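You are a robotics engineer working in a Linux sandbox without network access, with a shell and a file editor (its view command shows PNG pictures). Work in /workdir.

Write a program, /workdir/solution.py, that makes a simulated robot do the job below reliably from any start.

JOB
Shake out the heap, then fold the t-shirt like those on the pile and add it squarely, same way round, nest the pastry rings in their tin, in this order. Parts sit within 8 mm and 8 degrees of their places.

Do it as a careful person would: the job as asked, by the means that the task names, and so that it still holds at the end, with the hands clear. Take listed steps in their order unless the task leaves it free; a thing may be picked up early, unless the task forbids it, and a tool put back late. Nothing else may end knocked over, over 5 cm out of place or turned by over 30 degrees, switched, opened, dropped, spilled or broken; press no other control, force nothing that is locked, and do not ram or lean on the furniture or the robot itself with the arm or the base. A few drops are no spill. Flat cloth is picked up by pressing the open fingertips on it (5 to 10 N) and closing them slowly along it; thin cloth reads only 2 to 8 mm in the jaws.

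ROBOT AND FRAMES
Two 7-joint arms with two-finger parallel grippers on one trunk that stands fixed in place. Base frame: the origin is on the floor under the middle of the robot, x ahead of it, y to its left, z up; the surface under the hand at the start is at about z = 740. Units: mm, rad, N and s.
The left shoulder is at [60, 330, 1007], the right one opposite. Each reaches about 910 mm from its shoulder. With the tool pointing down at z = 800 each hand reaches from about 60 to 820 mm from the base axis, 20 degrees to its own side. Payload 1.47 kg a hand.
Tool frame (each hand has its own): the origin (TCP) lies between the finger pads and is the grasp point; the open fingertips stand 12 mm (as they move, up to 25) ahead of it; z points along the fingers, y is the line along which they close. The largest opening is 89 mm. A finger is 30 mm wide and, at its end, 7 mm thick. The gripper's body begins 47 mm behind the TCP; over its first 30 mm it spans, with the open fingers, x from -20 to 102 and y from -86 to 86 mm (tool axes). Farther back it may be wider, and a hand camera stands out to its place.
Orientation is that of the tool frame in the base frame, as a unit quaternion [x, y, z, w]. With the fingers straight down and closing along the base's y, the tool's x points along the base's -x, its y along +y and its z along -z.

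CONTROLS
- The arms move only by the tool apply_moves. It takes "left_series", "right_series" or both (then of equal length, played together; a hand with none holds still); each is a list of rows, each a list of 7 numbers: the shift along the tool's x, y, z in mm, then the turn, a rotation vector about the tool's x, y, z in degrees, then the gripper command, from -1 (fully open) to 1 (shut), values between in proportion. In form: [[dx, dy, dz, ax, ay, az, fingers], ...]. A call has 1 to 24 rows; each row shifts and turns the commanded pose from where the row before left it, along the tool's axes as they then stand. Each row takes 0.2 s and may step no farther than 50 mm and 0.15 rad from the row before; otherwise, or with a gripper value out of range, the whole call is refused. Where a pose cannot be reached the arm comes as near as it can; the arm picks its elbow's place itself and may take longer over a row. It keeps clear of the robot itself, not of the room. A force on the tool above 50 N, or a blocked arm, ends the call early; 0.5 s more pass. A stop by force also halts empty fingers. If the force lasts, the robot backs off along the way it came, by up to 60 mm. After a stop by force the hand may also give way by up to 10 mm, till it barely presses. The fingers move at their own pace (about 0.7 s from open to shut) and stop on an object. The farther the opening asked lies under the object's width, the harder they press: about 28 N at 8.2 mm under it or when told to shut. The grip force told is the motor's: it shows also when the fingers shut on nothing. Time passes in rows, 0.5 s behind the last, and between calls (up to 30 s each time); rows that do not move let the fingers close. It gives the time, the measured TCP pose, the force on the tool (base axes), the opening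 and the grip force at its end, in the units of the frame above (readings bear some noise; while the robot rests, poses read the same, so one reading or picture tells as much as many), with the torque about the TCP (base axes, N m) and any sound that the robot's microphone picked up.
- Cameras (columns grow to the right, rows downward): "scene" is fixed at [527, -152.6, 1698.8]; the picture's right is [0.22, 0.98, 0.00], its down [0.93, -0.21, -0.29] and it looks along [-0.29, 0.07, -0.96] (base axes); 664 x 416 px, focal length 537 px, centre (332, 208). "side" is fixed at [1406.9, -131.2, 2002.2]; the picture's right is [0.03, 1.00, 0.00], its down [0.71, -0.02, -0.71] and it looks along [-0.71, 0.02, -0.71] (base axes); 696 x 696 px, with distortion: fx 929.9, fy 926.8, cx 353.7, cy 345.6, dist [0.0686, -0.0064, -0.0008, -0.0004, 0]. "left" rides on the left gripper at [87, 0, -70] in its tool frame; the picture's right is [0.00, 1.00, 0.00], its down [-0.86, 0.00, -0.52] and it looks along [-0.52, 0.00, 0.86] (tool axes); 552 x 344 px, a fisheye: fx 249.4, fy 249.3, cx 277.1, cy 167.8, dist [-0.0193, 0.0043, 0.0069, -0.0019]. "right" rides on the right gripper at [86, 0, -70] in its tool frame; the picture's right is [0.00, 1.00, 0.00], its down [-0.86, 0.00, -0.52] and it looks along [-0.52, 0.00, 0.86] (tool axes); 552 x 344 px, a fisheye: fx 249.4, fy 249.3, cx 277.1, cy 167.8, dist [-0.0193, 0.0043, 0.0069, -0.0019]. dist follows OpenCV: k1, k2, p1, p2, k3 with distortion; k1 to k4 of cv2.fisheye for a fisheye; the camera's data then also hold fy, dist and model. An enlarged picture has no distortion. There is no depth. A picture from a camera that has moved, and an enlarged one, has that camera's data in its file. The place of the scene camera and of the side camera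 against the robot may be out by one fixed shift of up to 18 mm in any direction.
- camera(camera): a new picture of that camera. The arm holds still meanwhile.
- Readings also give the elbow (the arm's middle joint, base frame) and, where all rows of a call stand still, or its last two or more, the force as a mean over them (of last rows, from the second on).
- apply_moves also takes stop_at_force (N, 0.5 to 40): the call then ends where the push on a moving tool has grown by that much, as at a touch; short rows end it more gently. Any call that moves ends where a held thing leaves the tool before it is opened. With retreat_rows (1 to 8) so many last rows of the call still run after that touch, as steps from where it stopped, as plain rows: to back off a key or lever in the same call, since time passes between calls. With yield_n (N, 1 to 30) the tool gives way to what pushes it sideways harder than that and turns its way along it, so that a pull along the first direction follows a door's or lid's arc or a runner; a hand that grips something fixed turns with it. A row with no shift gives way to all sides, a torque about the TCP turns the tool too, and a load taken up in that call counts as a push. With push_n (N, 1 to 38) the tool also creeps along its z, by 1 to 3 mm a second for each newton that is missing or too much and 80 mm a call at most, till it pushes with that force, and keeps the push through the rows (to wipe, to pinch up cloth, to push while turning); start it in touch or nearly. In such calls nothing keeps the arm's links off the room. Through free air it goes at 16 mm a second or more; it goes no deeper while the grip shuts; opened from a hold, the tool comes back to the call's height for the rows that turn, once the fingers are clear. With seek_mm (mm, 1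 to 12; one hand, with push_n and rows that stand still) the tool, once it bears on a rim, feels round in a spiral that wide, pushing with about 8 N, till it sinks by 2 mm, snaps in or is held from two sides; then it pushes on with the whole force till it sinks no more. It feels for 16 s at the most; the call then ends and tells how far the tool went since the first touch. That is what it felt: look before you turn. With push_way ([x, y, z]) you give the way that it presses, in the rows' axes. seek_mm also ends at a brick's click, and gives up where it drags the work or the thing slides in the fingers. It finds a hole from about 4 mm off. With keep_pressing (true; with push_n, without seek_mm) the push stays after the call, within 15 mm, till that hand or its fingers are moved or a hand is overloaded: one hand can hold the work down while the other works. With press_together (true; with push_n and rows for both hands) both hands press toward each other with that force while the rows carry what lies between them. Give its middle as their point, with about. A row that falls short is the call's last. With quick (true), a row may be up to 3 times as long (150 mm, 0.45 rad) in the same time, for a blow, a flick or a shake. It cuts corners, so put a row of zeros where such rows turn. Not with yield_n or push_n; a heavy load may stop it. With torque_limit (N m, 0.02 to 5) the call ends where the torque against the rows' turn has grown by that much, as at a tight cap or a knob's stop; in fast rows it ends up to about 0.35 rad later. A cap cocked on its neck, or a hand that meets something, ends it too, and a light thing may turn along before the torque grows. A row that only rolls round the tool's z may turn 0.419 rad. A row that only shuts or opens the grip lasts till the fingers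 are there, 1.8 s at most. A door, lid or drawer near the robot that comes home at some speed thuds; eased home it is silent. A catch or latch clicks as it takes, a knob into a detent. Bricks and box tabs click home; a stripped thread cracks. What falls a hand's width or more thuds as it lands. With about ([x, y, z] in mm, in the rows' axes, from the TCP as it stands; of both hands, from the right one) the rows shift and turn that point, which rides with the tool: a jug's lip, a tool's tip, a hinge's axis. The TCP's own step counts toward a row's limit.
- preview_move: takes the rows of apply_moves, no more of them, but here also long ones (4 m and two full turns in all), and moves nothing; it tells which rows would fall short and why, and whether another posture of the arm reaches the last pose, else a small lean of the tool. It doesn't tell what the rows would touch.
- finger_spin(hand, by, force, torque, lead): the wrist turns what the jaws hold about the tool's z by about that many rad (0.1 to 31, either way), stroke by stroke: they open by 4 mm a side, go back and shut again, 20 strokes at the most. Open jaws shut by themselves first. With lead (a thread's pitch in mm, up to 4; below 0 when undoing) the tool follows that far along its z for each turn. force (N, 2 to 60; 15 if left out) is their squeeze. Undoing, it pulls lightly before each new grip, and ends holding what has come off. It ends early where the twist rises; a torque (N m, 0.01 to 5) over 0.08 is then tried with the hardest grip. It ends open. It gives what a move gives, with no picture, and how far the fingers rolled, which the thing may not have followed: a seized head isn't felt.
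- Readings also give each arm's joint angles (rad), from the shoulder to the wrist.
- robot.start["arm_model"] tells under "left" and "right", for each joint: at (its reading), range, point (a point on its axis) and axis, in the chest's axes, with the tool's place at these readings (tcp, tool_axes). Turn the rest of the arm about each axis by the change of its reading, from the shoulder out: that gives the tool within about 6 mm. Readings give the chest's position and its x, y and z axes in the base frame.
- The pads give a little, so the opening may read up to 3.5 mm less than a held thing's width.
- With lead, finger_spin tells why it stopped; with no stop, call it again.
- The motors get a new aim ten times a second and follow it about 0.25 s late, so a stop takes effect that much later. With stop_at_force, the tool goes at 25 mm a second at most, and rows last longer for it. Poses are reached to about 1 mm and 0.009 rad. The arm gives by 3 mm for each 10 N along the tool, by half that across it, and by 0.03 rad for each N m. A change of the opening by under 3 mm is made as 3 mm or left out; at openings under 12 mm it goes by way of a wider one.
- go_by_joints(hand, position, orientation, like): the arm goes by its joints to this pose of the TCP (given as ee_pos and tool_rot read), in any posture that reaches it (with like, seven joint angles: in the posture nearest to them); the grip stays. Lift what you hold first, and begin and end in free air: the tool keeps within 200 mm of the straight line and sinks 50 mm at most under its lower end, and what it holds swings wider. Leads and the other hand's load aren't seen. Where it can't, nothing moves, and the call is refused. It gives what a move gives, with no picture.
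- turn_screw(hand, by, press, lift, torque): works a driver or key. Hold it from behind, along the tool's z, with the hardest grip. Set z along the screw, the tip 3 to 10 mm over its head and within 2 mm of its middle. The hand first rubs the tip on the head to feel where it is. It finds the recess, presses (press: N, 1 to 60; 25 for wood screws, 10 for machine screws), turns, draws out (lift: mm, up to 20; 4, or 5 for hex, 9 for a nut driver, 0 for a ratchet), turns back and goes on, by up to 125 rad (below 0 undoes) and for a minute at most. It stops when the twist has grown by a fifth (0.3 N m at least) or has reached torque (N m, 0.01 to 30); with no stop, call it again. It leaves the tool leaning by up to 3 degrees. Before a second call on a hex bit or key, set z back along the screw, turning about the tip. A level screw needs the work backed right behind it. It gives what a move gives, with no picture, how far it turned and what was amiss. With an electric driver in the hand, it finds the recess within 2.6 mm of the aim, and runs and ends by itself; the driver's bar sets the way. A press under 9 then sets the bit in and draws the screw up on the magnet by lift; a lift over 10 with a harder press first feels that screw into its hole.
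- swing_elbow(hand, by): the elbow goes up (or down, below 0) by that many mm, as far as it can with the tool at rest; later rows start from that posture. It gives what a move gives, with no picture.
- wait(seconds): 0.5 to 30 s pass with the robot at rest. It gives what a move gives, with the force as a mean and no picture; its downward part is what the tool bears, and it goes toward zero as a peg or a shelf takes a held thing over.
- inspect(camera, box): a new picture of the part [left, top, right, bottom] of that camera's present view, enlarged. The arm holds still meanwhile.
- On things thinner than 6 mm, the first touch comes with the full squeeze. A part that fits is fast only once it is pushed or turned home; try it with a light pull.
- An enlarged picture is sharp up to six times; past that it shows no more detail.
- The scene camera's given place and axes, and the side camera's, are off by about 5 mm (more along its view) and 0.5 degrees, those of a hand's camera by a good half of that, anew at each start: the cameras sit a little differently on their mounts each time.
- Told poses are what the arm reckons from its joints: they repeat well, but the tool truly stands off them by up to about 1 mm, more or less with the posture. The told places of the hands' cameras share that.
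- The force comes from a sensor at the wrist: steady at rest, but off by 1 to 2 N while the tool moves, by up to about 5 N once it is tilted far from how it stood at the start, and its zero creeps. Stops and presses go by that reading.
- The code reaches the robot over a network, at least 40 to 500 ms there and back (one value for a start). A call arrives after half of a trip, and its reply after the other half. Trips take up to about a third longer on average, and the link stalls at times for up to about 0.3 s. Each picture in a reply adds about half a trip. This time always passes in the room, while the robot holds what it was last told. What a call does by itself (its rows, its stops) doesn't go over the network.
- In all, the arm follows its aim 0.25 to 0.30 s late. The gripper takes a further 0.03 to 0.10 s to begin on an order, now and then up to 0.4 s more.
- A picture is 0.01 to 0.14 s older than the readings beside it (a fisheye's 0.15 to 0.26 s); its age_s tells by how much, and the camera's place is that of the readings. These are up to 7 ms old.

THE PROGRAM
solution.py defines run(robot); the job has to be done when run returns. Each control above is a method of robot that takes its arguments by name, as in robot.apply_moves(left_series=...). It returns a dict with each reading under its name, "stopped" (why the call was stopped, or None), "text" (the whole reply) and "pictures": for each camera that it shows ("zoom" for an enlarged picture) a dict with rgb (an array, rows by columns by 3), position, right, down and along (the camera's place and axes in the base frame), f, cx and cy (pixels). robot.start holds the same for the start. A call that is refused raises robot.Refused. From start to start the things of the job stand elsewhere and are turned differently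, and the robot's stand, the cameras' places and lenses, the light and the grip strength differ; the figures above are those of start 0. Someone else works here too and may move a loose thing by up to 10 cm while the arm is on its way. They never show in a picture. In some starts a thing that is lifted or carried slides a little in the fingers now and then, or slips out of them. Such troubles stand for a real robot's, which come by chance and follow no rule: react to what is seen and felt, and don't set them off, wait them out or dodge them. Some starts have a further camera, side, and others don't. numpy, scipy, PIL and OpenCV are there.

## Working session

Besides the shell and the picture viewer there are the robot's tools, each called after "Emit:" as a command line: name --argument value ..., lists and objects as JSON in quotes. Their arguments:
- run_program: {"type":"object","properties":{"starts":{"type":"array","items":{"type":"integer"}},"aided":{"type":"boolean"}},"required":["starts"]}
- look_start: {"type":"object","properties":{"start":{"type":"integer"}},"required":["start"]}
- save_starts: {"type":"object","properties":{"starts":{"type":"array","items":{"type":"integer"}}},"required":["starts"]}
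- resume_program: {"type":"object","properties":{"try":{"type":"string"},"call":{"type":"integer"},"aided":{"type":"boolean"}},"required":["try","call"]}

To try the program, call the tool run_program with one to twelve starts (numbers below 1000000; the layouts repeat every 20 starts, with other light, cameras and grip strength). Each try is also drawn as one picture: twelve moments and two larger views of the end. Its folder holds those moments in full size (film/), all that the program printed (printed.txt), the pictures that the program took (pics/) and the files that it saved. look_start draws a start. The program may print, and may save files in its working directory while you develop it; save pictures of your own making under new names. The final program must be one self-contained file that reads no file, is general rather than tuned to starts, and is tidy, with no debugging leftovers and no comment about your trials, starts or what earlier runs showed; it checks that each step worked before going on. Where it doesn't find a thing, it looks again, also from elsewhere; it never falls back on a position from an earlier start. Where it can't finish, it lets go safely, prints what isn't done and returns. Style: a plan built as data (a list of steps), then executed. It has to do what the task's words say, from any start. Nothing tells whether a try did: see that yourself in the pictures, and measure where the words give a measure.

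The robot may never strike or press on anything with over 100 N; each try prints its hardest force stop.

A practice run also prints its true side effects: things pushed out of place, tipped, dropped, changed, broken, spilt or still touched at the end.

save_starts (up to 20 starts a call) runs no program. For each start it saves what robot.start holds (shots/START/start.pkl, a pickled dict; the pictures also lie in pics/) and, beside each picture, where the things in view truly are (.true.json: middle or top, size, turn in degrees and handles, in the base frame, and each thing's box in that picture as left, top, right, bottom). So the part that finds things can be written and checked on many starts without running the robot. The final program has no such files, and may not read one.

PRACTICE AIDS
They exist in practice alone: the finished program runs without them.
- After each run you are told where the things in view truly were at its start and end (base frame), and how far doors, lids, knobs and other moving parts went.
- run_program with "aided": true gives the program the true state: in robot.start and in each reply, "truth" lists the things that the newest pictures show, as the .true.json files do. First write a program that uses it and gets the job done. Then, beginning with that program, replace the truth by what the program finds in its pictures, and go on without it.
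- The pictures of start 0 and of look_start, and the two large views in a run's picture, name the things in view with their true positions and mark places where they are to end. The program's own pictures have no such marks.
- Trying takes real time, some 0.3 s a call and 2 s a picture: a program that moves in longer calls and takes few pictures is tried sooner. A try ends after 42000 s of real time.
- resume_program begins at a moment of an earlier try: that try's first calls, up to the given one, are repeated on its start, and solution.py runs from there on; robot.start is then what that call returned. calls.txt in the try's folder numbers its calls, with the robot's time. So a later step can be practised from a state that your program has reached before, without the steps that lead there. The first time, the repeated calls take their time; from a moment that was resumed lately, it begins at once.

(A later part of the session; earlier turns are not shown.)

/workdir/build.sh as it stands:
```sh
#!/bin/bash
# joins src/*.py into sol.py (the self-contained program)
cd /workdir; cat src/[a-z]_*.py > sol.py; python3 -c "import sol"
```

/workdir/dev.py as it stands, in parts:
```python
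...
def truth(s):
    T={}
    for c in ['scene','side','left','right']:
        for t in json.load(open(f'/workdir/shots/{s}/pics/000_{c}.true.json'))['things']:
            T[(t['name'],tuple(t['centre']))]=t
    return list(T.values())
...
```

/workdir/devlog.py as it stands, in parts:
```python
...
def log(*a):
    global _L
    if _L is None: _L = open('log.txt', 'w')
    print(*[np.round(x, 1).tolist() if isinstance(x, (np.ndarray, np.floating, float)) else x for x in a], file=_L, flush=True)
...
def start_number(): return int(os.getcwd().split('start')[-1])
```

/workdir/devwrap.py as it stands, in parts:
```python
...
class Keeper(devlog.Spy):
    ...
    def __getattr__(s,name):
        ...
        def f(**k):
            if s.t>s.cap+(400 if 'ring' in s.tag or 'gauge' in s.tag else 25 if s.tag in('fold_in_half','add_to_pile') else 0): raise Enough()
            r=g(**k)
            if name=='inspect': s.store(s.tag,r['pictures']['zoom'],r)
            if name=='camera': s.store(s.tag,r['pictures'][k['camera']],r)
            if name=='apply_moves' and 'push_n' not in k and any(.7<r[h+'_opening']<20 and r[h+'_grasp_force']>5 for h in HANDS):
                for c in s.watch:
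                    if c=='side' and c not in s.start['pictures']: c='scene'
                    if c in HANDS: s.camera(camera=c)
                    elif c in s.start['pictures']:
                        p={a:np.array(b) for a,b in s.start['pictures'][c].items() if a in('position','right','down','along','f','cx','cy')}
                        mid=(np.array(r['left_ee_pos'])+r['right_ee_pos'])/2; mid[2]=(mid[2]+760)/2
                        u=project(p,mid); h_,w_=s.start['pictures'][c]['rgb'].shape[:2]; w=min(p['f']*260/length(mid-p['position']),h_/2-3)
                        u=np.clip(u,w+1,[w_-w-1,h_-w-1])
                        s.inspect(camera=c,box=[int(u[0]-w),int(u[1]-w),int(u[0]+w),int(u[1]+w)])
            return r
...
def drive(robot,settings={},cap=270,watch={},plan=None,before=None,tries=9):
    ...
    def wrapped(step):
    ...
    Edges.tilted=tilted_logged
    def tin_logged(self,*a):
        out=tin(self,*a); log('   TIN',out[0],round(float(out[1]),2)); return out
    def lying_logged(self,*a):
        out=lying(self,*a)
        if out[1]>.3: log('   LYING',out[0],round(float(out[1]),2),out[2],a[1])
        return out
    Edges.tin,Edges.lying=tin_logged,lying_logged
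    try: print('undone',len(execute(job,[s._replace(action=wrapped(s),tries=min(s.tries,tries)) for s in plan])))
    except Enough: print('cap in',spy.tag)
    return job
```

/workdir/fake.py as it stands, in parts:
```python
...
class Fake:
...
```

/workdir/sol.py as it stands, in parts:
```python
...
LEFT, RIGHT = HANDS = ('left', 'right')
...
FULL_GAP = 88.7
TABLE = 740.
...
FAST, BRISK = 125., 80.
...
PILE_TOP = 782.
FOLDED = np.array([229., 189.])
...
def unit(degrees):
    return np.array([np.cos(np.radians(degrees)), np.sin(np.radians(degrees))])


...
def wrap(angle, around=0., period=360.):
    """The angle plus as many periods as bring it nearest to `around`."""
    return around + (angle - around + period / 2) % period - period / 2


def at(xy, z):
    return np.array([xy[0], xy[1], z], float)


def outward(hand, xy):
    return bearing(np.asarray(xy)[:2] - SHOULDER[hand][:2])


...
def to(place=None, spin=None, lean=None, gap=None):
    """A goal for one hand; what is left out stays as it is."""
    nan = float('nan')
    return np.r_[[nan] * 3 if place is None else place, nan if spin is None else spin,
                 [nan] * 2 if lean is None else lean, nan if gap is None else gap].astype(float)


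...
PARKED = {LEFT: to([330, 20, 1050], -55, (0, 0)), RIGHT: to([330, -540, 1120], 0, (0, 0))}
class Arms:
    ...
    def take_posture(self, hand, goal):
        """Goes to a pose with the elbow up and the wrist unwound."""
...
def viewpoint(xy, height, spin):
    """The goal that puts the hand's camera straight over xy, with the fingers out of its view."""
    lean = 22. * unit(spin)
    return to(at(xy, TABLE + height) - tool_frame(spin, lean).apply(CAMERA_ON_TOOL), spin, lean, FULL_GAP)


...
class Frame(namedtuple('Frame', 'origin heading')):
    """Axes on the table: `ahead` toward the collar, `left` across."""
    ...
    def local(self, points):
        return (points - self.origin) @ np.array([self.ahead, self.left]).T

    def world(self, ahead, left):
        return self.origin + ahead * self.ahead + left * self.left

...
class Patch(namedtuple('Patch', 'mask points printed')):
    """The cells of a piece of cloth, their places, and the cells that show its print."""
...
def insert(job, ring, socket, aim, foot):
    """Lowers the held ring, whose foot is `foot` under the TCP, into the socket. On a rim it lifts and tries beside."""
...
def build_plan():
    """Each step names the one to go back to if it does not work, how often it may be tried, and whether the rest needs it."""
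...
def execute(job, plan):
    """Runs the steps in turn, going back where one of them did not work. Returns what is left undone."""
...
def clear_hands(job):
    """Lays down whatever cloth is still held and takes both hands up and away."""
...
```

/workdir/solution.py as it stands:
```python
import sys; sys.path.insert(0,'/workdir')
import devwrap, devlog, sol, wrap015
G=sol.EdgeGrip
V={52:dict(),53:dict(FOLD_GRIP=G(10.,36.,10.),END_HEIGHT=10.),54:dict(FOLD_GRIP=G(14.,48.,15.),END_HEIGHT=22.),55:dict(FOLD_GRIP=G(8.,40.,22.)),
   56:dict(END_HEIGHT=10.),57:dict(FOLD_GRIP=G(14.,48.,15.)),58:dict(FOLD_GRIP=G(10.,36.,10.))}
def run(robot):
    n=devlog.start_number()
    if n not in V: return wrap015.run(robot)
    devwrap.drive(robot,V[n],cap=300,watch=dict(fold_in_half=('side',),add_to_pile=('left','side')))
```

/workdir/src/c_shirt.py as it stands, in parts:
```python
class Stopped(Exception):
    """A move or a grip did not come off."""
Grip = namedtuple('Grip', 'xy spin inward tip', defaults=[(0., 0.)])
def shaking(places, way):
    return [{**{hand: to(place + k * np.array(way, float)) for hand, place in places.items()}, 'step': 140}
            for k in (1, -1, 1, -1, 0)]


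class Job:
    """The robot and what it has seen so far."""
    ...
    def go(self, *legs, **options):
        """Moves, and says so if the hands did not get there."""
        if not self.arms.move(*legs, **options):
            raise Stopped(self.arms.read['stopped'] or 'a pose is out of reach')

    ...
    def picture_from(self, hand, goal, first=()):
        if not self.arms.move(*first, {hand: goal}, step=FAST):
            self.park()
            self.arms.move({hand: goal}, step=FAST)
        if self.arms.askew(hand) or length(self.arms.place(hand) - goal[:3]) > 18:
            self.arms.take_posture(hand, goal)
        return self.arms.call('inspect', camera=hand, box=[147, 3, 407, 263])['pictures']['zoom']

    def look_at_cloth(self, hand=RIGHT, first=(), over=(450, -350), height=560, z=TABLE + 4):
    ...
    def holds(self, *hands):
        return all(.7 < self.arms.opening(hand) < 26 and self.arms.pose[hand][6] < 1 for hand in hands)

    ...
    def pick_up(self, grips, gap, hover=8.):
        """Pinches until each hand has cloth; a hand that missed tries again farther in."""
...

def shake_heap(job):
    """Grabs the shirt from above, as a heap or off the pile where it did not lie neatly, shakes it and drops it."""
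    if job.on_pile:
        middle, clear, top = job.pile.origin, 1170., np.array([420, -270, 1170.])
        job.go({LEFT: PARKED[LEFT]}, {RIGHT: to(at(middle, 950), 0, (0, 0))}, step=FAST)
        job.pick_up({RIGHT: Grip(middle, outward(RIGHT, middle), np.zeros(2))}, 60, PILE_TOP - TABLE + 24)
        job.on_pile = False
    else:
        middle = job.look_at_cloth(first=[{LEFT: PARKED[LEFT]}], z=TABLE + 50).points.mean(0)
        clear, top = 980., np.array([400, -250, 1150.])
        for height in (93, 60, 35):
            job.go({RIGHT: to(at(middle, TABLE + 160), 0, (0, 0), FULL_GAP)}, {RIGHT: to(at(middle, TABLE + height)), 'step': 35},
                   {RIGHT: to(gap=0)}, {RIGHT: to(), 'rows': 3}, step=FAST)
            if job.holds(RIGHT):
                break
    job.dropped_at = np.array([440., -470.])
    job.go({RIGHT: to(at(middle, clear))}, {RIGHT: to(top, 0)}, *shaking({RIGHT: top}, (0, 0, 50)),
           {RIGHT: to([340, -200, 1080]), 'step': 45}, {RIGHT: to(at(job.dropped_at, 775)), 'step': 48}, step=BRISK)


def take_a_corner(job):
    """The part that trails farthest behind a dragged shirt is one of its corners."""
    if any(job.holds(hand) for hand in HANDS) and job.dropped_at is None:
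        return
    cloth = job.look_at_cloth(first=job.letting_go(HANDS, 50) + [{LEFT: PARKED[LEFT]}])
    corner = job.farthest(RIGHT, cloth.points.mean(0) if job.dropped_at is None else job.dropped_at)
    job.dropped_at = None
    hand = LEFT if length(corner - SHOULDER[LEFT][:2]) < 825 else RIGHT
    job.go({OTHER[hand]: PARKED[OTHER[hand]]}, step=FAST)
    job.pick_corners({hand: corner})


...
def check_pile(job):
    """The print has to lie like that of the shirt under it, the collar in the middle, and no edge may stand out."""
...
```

View /workdir/viz/p17.png

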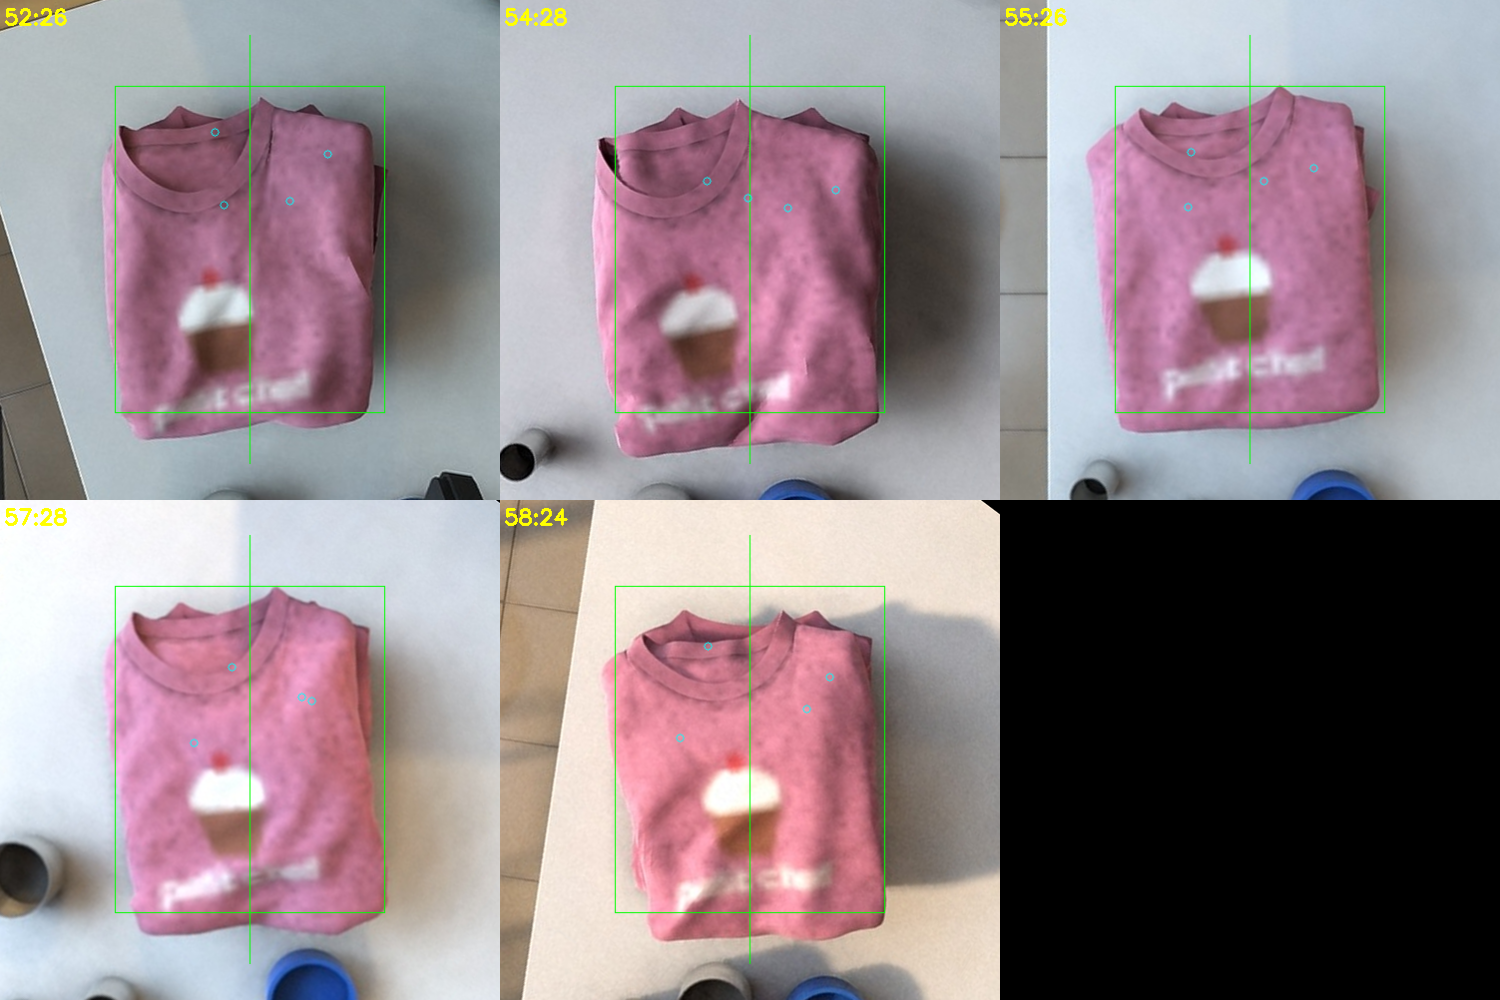

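View /workdir/viz/s17.png

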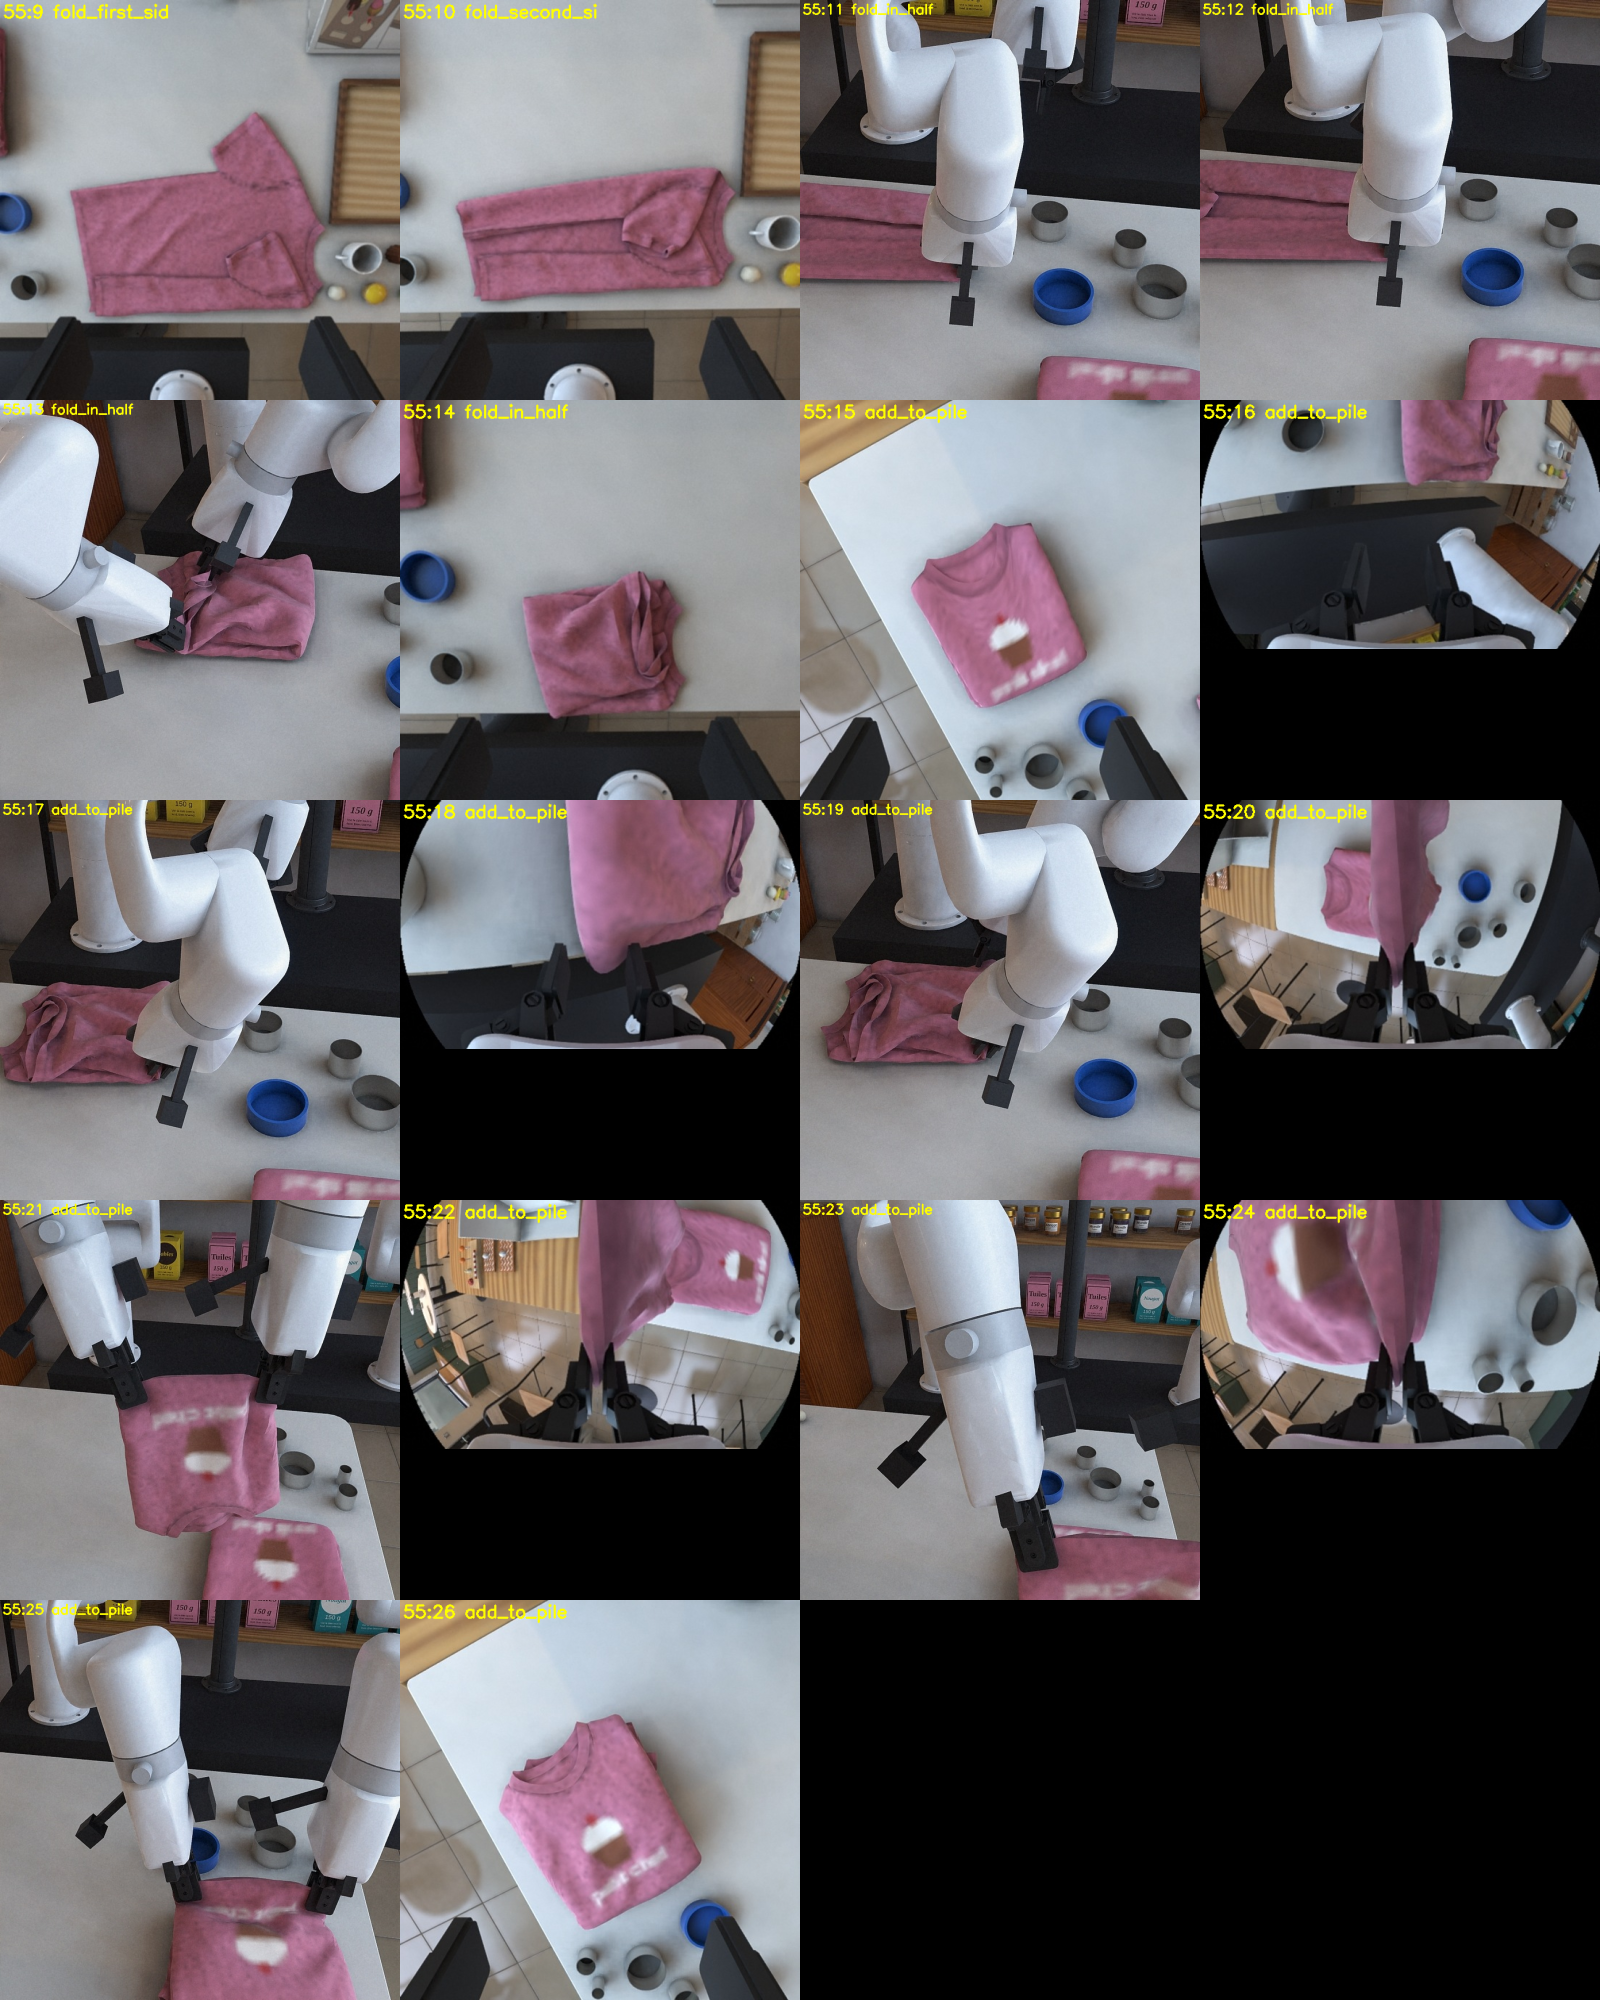

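```bash
cd /workdir; python3 - <<'E'
s=open('src/c_shirt.py').read()
old=s[s.index("def shake_heap(job):"):s.index("def take_a_corner(job):")]
new='''def shake_heap(job):
    """Grabs the shirt from above, as a heap or off the pile where it did not lie neatly, shakes it and drops it."""
    if job.on_pile:
        middle, clear, top, sweep = job.pile.origin, 1175., [420, -270, 1175.], [380, -255, 1140]
        job.go({LEFT: PARKED[LEFT]}, {RIGHT: to(at(middle, 950), 0, (0, 0))}, step=FAST)
        job.pick_up({RIGHT: Grip(middle, outward(RIGHT, middle), np.zeros(2))}, 44, PILE_TOP - TABLE + 24)
        job.on_pile = False
    else:
        middle = job.look_at_cloth(first=[{LEFT: PARKED[LEFT]}], z=TABLE + 50).points.mean(0)
        clear, top, sweep = 980., [400, -250, 1150.], [340, -200, 1080]
        for height in (93, 60, 35):
            job.go({RIGHT: to(at(middle, TABLE + 160), 0, (0, 0), FULL_GAP)}, {RIGHT: to(at(middle, TABLE + height)), 'step': 35},
                   {RIGHT: to(gap=0)}, {RIGHT: to(), 'rows': 3}, step=FAST)
            if job.holds(RIGHT):
                break
    job.dropped_at = np.array([440., -470.])
    job.go({RIGHT: to(at(middle, clear))}, {RIGHT: to(top, 0)}, *shaking({RIGHT: np.array(top)}, (0, 0, 50)),
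           {RIGHT: to(sweep), 'step': 45}, {RIGHT: to(at(job.dropped_at, 775)), 'step': 48}, step=BRISK)


'''
s=s.replace(old,new); open('src/c_shirt.py','w').write(s)
s=open('devwrap.py').read()
s=s.replace("('fold_in_half','add_to_pile')","('fold_in_half','add_to_pile','check_pile','check_logged')")
s=s.replace("""    try: print('undone',len(execute(job,[s._replace(action=wrapped(s),tries=min(s.tries,tries)) for s in plan])))
""","""    try:
        print('undone',len(execute(job,[s._replace(action=wrapped(s),tries=min(s.tries,tries)) for s in plan])))
        spy.cap=1e4; clear_hands(job)
""")
open('devwrap.py','w').write(s)
E
./build.sh
cat > wrap018.py <<'E'
import sys; sys.path.insert(0,'/workdir')
import devwrap, devlog, sol, numpy as np
from sol import *
from devlog import log
FORCE={62,64,65,67}
def measures(job):
    pile=job.pile; spy=job.arms.robot
    t=spy.truth.get('folded pink t-shirt top'); s=spy.truth.get('pink t-shirt')
    if t and s:
        fr=Frame(np.array(t['centre'][:2]),t['yaw']+90)
        log('   TRUEPILE',fr.local(pile.origin),round(wrap(pile.heading-fr.heading),1),{k:(np.round(fr.local(np.array(v)[...,:2])).tolist() if k in('centre','neck','own_corners') else v) for k,v in s.items() if k not in('box','name')})
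def check_logged(job):
    spy=job.arms.robot; like=Patch.print_like
    def logged(self,model,pile):
        chest,share=like(self,model,pile)
        log('   CHECK share',round(float(share),2),'turn',chest.heading-pile.heading,'neck',pile.local(chest.world(FOLDED[0]/2-15,0))-[FOLDED[0]/2-15,0],
            'extent',np.percentile(pile.local(self.points),[.3,99.7],axis=0).T)
        return chest,share
    Patch.print_like=logged
    try: check_pile(job)
    finally:
        Patch.print_like=like; measures(job)
        spin=-100.
        job.go({LEFT:PARKED[LEFT]},step=FAST)
        job.picture_from(RIGHT,to(at(job.pile.origin+215*unit(spin),885),spin,-42*unit(spin),FULL_GAP),[{RIGHT:to([450,-380,1000],-50,(0,0))}])
        job.go({RIGHT:to([450,-380,1000],-50,(0,0))},{RIGHT:PARKED[RIGHT]},step=FAST)
    if devlog.start_number() in FORCE:
        spy.cap=spy.t+24; raise Stopped('forced')
def run(robot):
    P=sol.build_plan(); P[10]=P[10]._replace(action=check_logged)
    devwrap.drive(robot,cap=300,watch=dict(fold_in_half=('side',),add_to_pile=('side',)),plan=P)
E
cat > /tmp/dryredo.py <<'E'
import sys; sys.path.insert(0,'/workdir')
import numpy as np, sol
from sol import *
from fake import Fake
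from dev import truth
for S in (0,1,5,7,11,14):
    f=Fake(S,lambda s,r:{}); job=Job(f)
    t=[x for x in truth(S) if x['name'].startswith('folded') and x['centre'][2]>760][0]
    job.pile=Frame(np.array(t['centre'][:2]),t['yaw']+90); job.pile_size=FOLDED
    job.arms.take_posture(RIGHT,PARKED[RIGHT]); job.arms.take_posture(LEFT,viewpoint(job.pile.origin,420,outward(LEFT,job.pile.origin)))
    print(S,job.pile)
    spin=-100.
    job.go({LEFT:PARKED[LEFT]},step=FAST)
    job.picture_from(RIGHT,to(at(job.pile.origin+215*unit(spin),885),spin,-42*unit(spin),FULL_GAP),[{RIGHT:to([450,-380,1000],-50,(0,0))}])
    print(job.arms.read['right_joint angles'].__repr__()[:0],np.round(job.arms.read['right_joint angles'],2))
    job.go({RIGHT:to([450,-380,1000],-50,(0,0))},{RIGHT:PARKED[RIGHT]},step=FAST)
    job.arms.take_posture(LEFT,viewpoint(job.pile.origin,420,outward(LEFT,job.pile.origin)))
    job.on_pile=True; t0=f.t; shake_heap(job); print('  t',f.t-t0); clear_hands(job)
E
python3 /tmp/dryredo.py; python3 dry.py 5 0; python3 dry.py 2 1
```

```text
0 Frame(origin=array([666.,  32.]), heading=5.0)
 [0.04 0.41 0.   1.87 0.95 0.93 1.17]
  call 8 clear [428, 351, 286, 257, 170, 116, 109, 60, -4] ((-4, 'cam', 'fore'), 9)
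  call 9 clear [-15, -19, -17, -13] ((-19, 'cam', 'fore'), 2)
  call 10 clear [-13, -13, -13, -13, -13, -13, -13, -13, -13, -13, -12, -13, -12, -13, -12, -13, -12, -13, -12] ((-13, 'cam', 'fore'), 1)
  call 11 clear [-18, 3, 36, 68, 62, 82, 108, 109, 123, 159, 175, 139, 175, 139, 159, 141, 126, 133, 145, 167, 195, 221, 235, 253] ((-18, 'cam', 'fore'), 1)
  t 15.6
1 Frame(origin=array([686., -41.]), heading=-2.0)
 [-0.1   0.48  0.    1.76  0.88  1.05  1.13]
  call 8 clear [413, 341, 286, 269, 195, 151, 142, 92, 35] ((35, 'cam', 'fore'), 9)
  call 9 clear [27, 24, 24, 25] ((24, 'cam', 'fore'), 2)
  call 10 clear [25, 25, 25, 25, 25, 25, 25, 25, 25, 25, 25, 25, 25, 25, 25, 25, 25, 25, 25] ((25, 'cam', 'fore'), 1)
  call 11 clear [25, 41, 67, 96, 105, 119, 137, 134, 137, 159, 175, 139, 175, 139, 159, 141, 126, 133, 145, 167, 195, 221, 235, 253] ((25, 'cam', 'fore'), 1)
  t 15.6
5 Frame(origin=array([611., -72.]), heading=12.0)
 [-0.18  0.28  0.    2.05  0.89  1.04  1.01]
  call 9 clear [37, 27, 23, 21] ((21, 'cam', 'fore'), 4)
  call 10 clear [21, 21, 21, 21, 21, 21, 21, 21, 21, 21, 21, 21, 21, 21, 21, 21, 21, 21, 21] ((21, 'cam', 'fore'), 1)
  call 11 clear [33, 59, 91, 103, 106, 127, 121, 131, 159, 175, 139, 175, 139, 159, 141, 126, 133, 145, 167, 195, 221, 235, 253, 266] ((33, 'cam', 'fore'), 1)
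  t 15.000000000000004
7 Frame(origin=array([608., -20.]), heading=-24.0)
 [-0.06  0.25  0.    2.09  0.95  0.96  1.05]
  call 8 clear [354, 286, 248, 154, 101, 81, 26] ((26, 'cam', 'fore'), 7)
  call 9 clear [9, -3, -8, -10] ((-10, 'cam', 'fore'), 4)
  call 10 clear [-10, -10, -10, -10, -10, -10, -10, -10, -10, -10, -10, -10, -10, -10, -10, -10, -10, -10, -10] ((-10, 'cam', 'fore'), 1)
  call 11 clear [4, 34, 64, 72, 75, 103, 103, 120, 159, 175, 139, 175, 139, 159, 141, 126, 133, 145, 167, 195, 221, 235, 253, 266] ((4, 'cam', 'fore'), 1)
  t 15.000000000000004
11 Frame(origin=array([644., -44.]), heading=1.0)
 [-0.11  0.36  0.    1.94  0.9   1.02  1.07]
  call 8 clear [390, 331, 286, 253, 167, 125, 98, 38] ((38, 'cam', 'fore'), 8)
  call 9 clear [27, 18, 15, 14] ((14, 'cam', 'fore'), 4)
  call 10 clear [14, 14, 14, 14, 14, 14, 14, 14, 14, 14, 14, 14, 14, 14, 14, 14, 14, 14, 14] ((14, 'cam', 'fore'), 1)
  call 11 clear [23, 44, 70, 97, 97, 119, 125, 130, 159, 175, 139, 175, 139, 159, 141, 126, 133, 145, 167, 195, 221, 235, 253, 266] ((23, 'cam', 'fore'), 1)
  t 15.200000000000001
14 Frame(origin=array([620., -33.]), heading=-8.0)
 [-0.09  0.29  0.    2.04  0.93  0.98  1.05]
  call 8 clear [354, 286, 251, 160, 111, 89, 33] ((33, 'cam', 'fore'), 7)
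  call 9 clear [18, 7, 3, 1] ((1, 'cam', 'fore'), 4)
  call 10 clear [1, 1, 1, 1, 1, 1, 1, 1, 1, 1, 1, 1, 1, 1, 1, 1, 1, 1, 1] ((1, 'cam', 'fore'), 1)
  call 11 clear [13, 40, 66, 83, 85, 111, 112, 124, 159, 175, 139, 175, 139, 159, 141, 126, 133, 145, 167, 195, 221, 235, 253, 266] ((13, 'cam', 'fore'), 1)
  t 15.000000000000004
  call 38 clear [20, 26, 33] ((20, 'wrist', 'upper'), 1)
  call 39 clear [33, 33, 33, 33, 33, 33, 33, 33, 33, 33, 33, 33, 33] ((33, 'wrist', 'upper'), 1)
  call 40 clear [18, 0, 17, 52, 96, 112, 141, 160, 160, 162, 169, 182, 190, 173, 190, 173, 182, 189, 196, 203] ((0, 'wrist', 'fore'), 2)
  call 54 clear [130, 143, 154, 91, 44] ((44, 'cam', 'wrist'), 5)
  call 55 clear [9, 20, 25] ((9, 'wrist', 'fore'), 1)
  call 56 clear [25, 25, 25, 25, 25, 25, 25, 25, 23, 25, 23, 25, 23, 25, 23] ((23, 'cam', 'links'), 9)
  call 57 clear [25, 27, 27, 27, 27, 27, 28, 28, 29, 29, 30, 32, 34, 37, 41, 44, 48, 52, 56, 59, 62] ((25, 'cam', 'links'), 1)
  call 57 J6 [np.float64(0.13), np.float64(1.1)]
  call 58 J6 [np.float64(0.09), np.float64(1.15)]
  call 66 clear [85, 104, 124, 71, 37] ((37, 'cam', 'wrist'), 5)
  call 67 clear [22, 22, 22] ((22, 'cam', 'body'), 2)
  call 67 J6 [np.float64(0.14), np.float64(1.26)]
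  call 68 clear [22, 22, 22, 22, 22, 22, 22, 22, 22, 22, 20, 22, 20, 22, 20, 22, 20, 22] ((20, 'cam', 'links'), 11)
  call 68 J6 [np.float64(0.14), np.float64(1.26)]
  call 69 clear [24, 27, 27, 29, 31, 33, 36, 35, 35, 34, 34, 33, 34, 33, 34, 33, 33, 32, 31, 32, 31, 31, 30, 30] ((24, 'cam', 'links'), 1)
  call 69 J6 [np.float64(0.14), np.float64(0.94)]
  call 70 clear [30, 30, 30, 30, 31, 31, 31, 31, 31, 31, 31, 32] ((30, 'cam', 'flange'), 1)
  call 71 clear [32, 32, 32, 32, 32, 32, 32, 105, 197, 304, 366] ((32, 'cam', 'flange'), 1)
5 [] 166.2 73 Frame(origin=array([ 323.97480872, -149.21427235]), heading=np.float64(-83.74140726131702))
  call 38 clear [20, 26, 33] ((20, 'wrist', 'upper'), 1)
  call 39 clear [33, 33, 33, 33, 33, 33, 33, 33, 33, 33, 33, 33, 33] ((33, 'wrist', 'upper'), 1)
  call 40 clear [18, 1, 20, 56, 101, 117, 143, 164, 164, 166, 173, 186, 195, 179, 195, 179, 186, 193, 200, 206] ((1, 'wrist', 'fore'), 2)
  call 61 clear [130, 143, 154, 91, 44] ((44, 'cam', 'wrist'), 5)
  call 62 clear [9, 20, 25] ((9, 'wrist', 'fore'), 1)
  call 63 clear [25, 25, 25, 25, 25, 25, 25, 25, 23, 25, 23, 25, 23, 25, 23] ((23, 'cam', 'links'), 9)
  call 64 clear [25, 27, 27, 27, 27, 27, 28, 28, 29, 29, 30, 32, 34, 37, 41, 44, 48, 52, 56, 59, 62] ((25, 'cam', 'links'), 1)
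  call 64 J6 [np.float64(0.13), np.float64(1.1)]
  call 65 J6 [np.float64(0.09), np.float64(1.15)]
  call 73 clear [85, 104, 124, 71, 37] ((37, 'cam', 'wrist'), 5)
  call 74 clear [22, 22, 22] ((22, 'cam', 'body'), 2)
  call 74 J6 [np.float64(0.14), np.float64(1.26)]
  call 75 clear [22, 22, 22, 22, 22, 22, 22, 22, 22, 22, 20, 22, 20, 22, 20, 22, 20, 22] ((20, 'cam', 'links'), 11)
  call 75 J6 [np.float64(0.14), np.float64(1.26)]
  call 76 clear [24, 27, 27, 29, 31, 33, 36, 34, 34, 35, 33, 33, 34, 33, 32, 34, 32, 32, 34, 32, 32, 33, 31, 30] ((24, 'cam', 'links'), 1)
  call 76 J6 [np.float64(0.14), np.float64(0.85)]
  call 77 clear [32, 31, 31, 30, 30, 31] ((30, 'cam', 'flange'), 4)
  call 78 clear [30, 30, 30, 30, 31, 31, 31, 31, 31, 31, 31, 32] ((30, 'cam', 'flange'), 1)
  call 79 clear [32, 32, 32, 32, 32, 32, 32, 129, 225, 327, 435, 463] ((32, 'cam', 'flange'), 1)
2 [] 186.30000000000004 81 Frame(origin=array([ 323.97480872, -149.21427235]), heading=np.float64(-83.74140726131702))
```

```bash
cd /workdir; sed -i 's/job.go({LEFT: PARKED\[LEFT\]}, {RIGHT: to(at(middle, 950), 0, (0, 0))}, step=FAST)/job.go({LEFT: to([320, 180, 1050], -20, (0, 0))}, {RIGHT: to(at(middle, 950), 0, (0, 0))}, step=FAST)/' src/c_shirt.py; ./build.sh; sed -i 's/for S in (0,1,5,7,11,14)/for S in range(20)/' /tmp/dryredo.py; python3 /tmp/dryredo.py | grep -v -e '^ \[' -e '  t '; cp wrap018.py solution.py
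```

```text
0 Frame(origin=array([666.,  32.]), heading=5.0)
1 Frame(origin=array([686., -41.]), heading=-2.0)
2 Frame(origin=array([646.,  10.]), heading=-11.0)
3 Frame(origin=array([634.,  -9.]), heading=1.0)
4 Frame(origin=array([680., -32.]), heading=4.0)
5 Frame(origin=array([611., -72.]), heading=12.0)
6 Frame(origin=array([670.,  -4.]), heading=-9.0)
7 Frame(origin=array([608., -20.]), heading=-24.0)
8 Frame(origin=array([589., -19.]), heading=-6.0)
9 Frame(origin=array([675.,  -4.]), heading=-2.0)
10 Frame(origin=array([627.,  59.]), heading=0.0)
11 Frame(origin=array([644., -44.]), heading=1.0)
12 Frame(origin=array([690.,  15.]), heading=-17.0)
13 Frame(origin=array([627.,  33.]), heading=14.0)
14 Frame(origin=array([620., -33.]), heading=-8.0)
15 Frame(origin=array([639.,  41.]), heading=0.0)
16 Frame(origin=array([617.,  36.]), heading=10.0)
17 Frame(origin=array([614., -19.]), heading=4.0)
18 Frame(origin=array([583.,  43.]), heading=8.0)
19 Frame(origin=array([609., -22.]), heading=-17.0)
```

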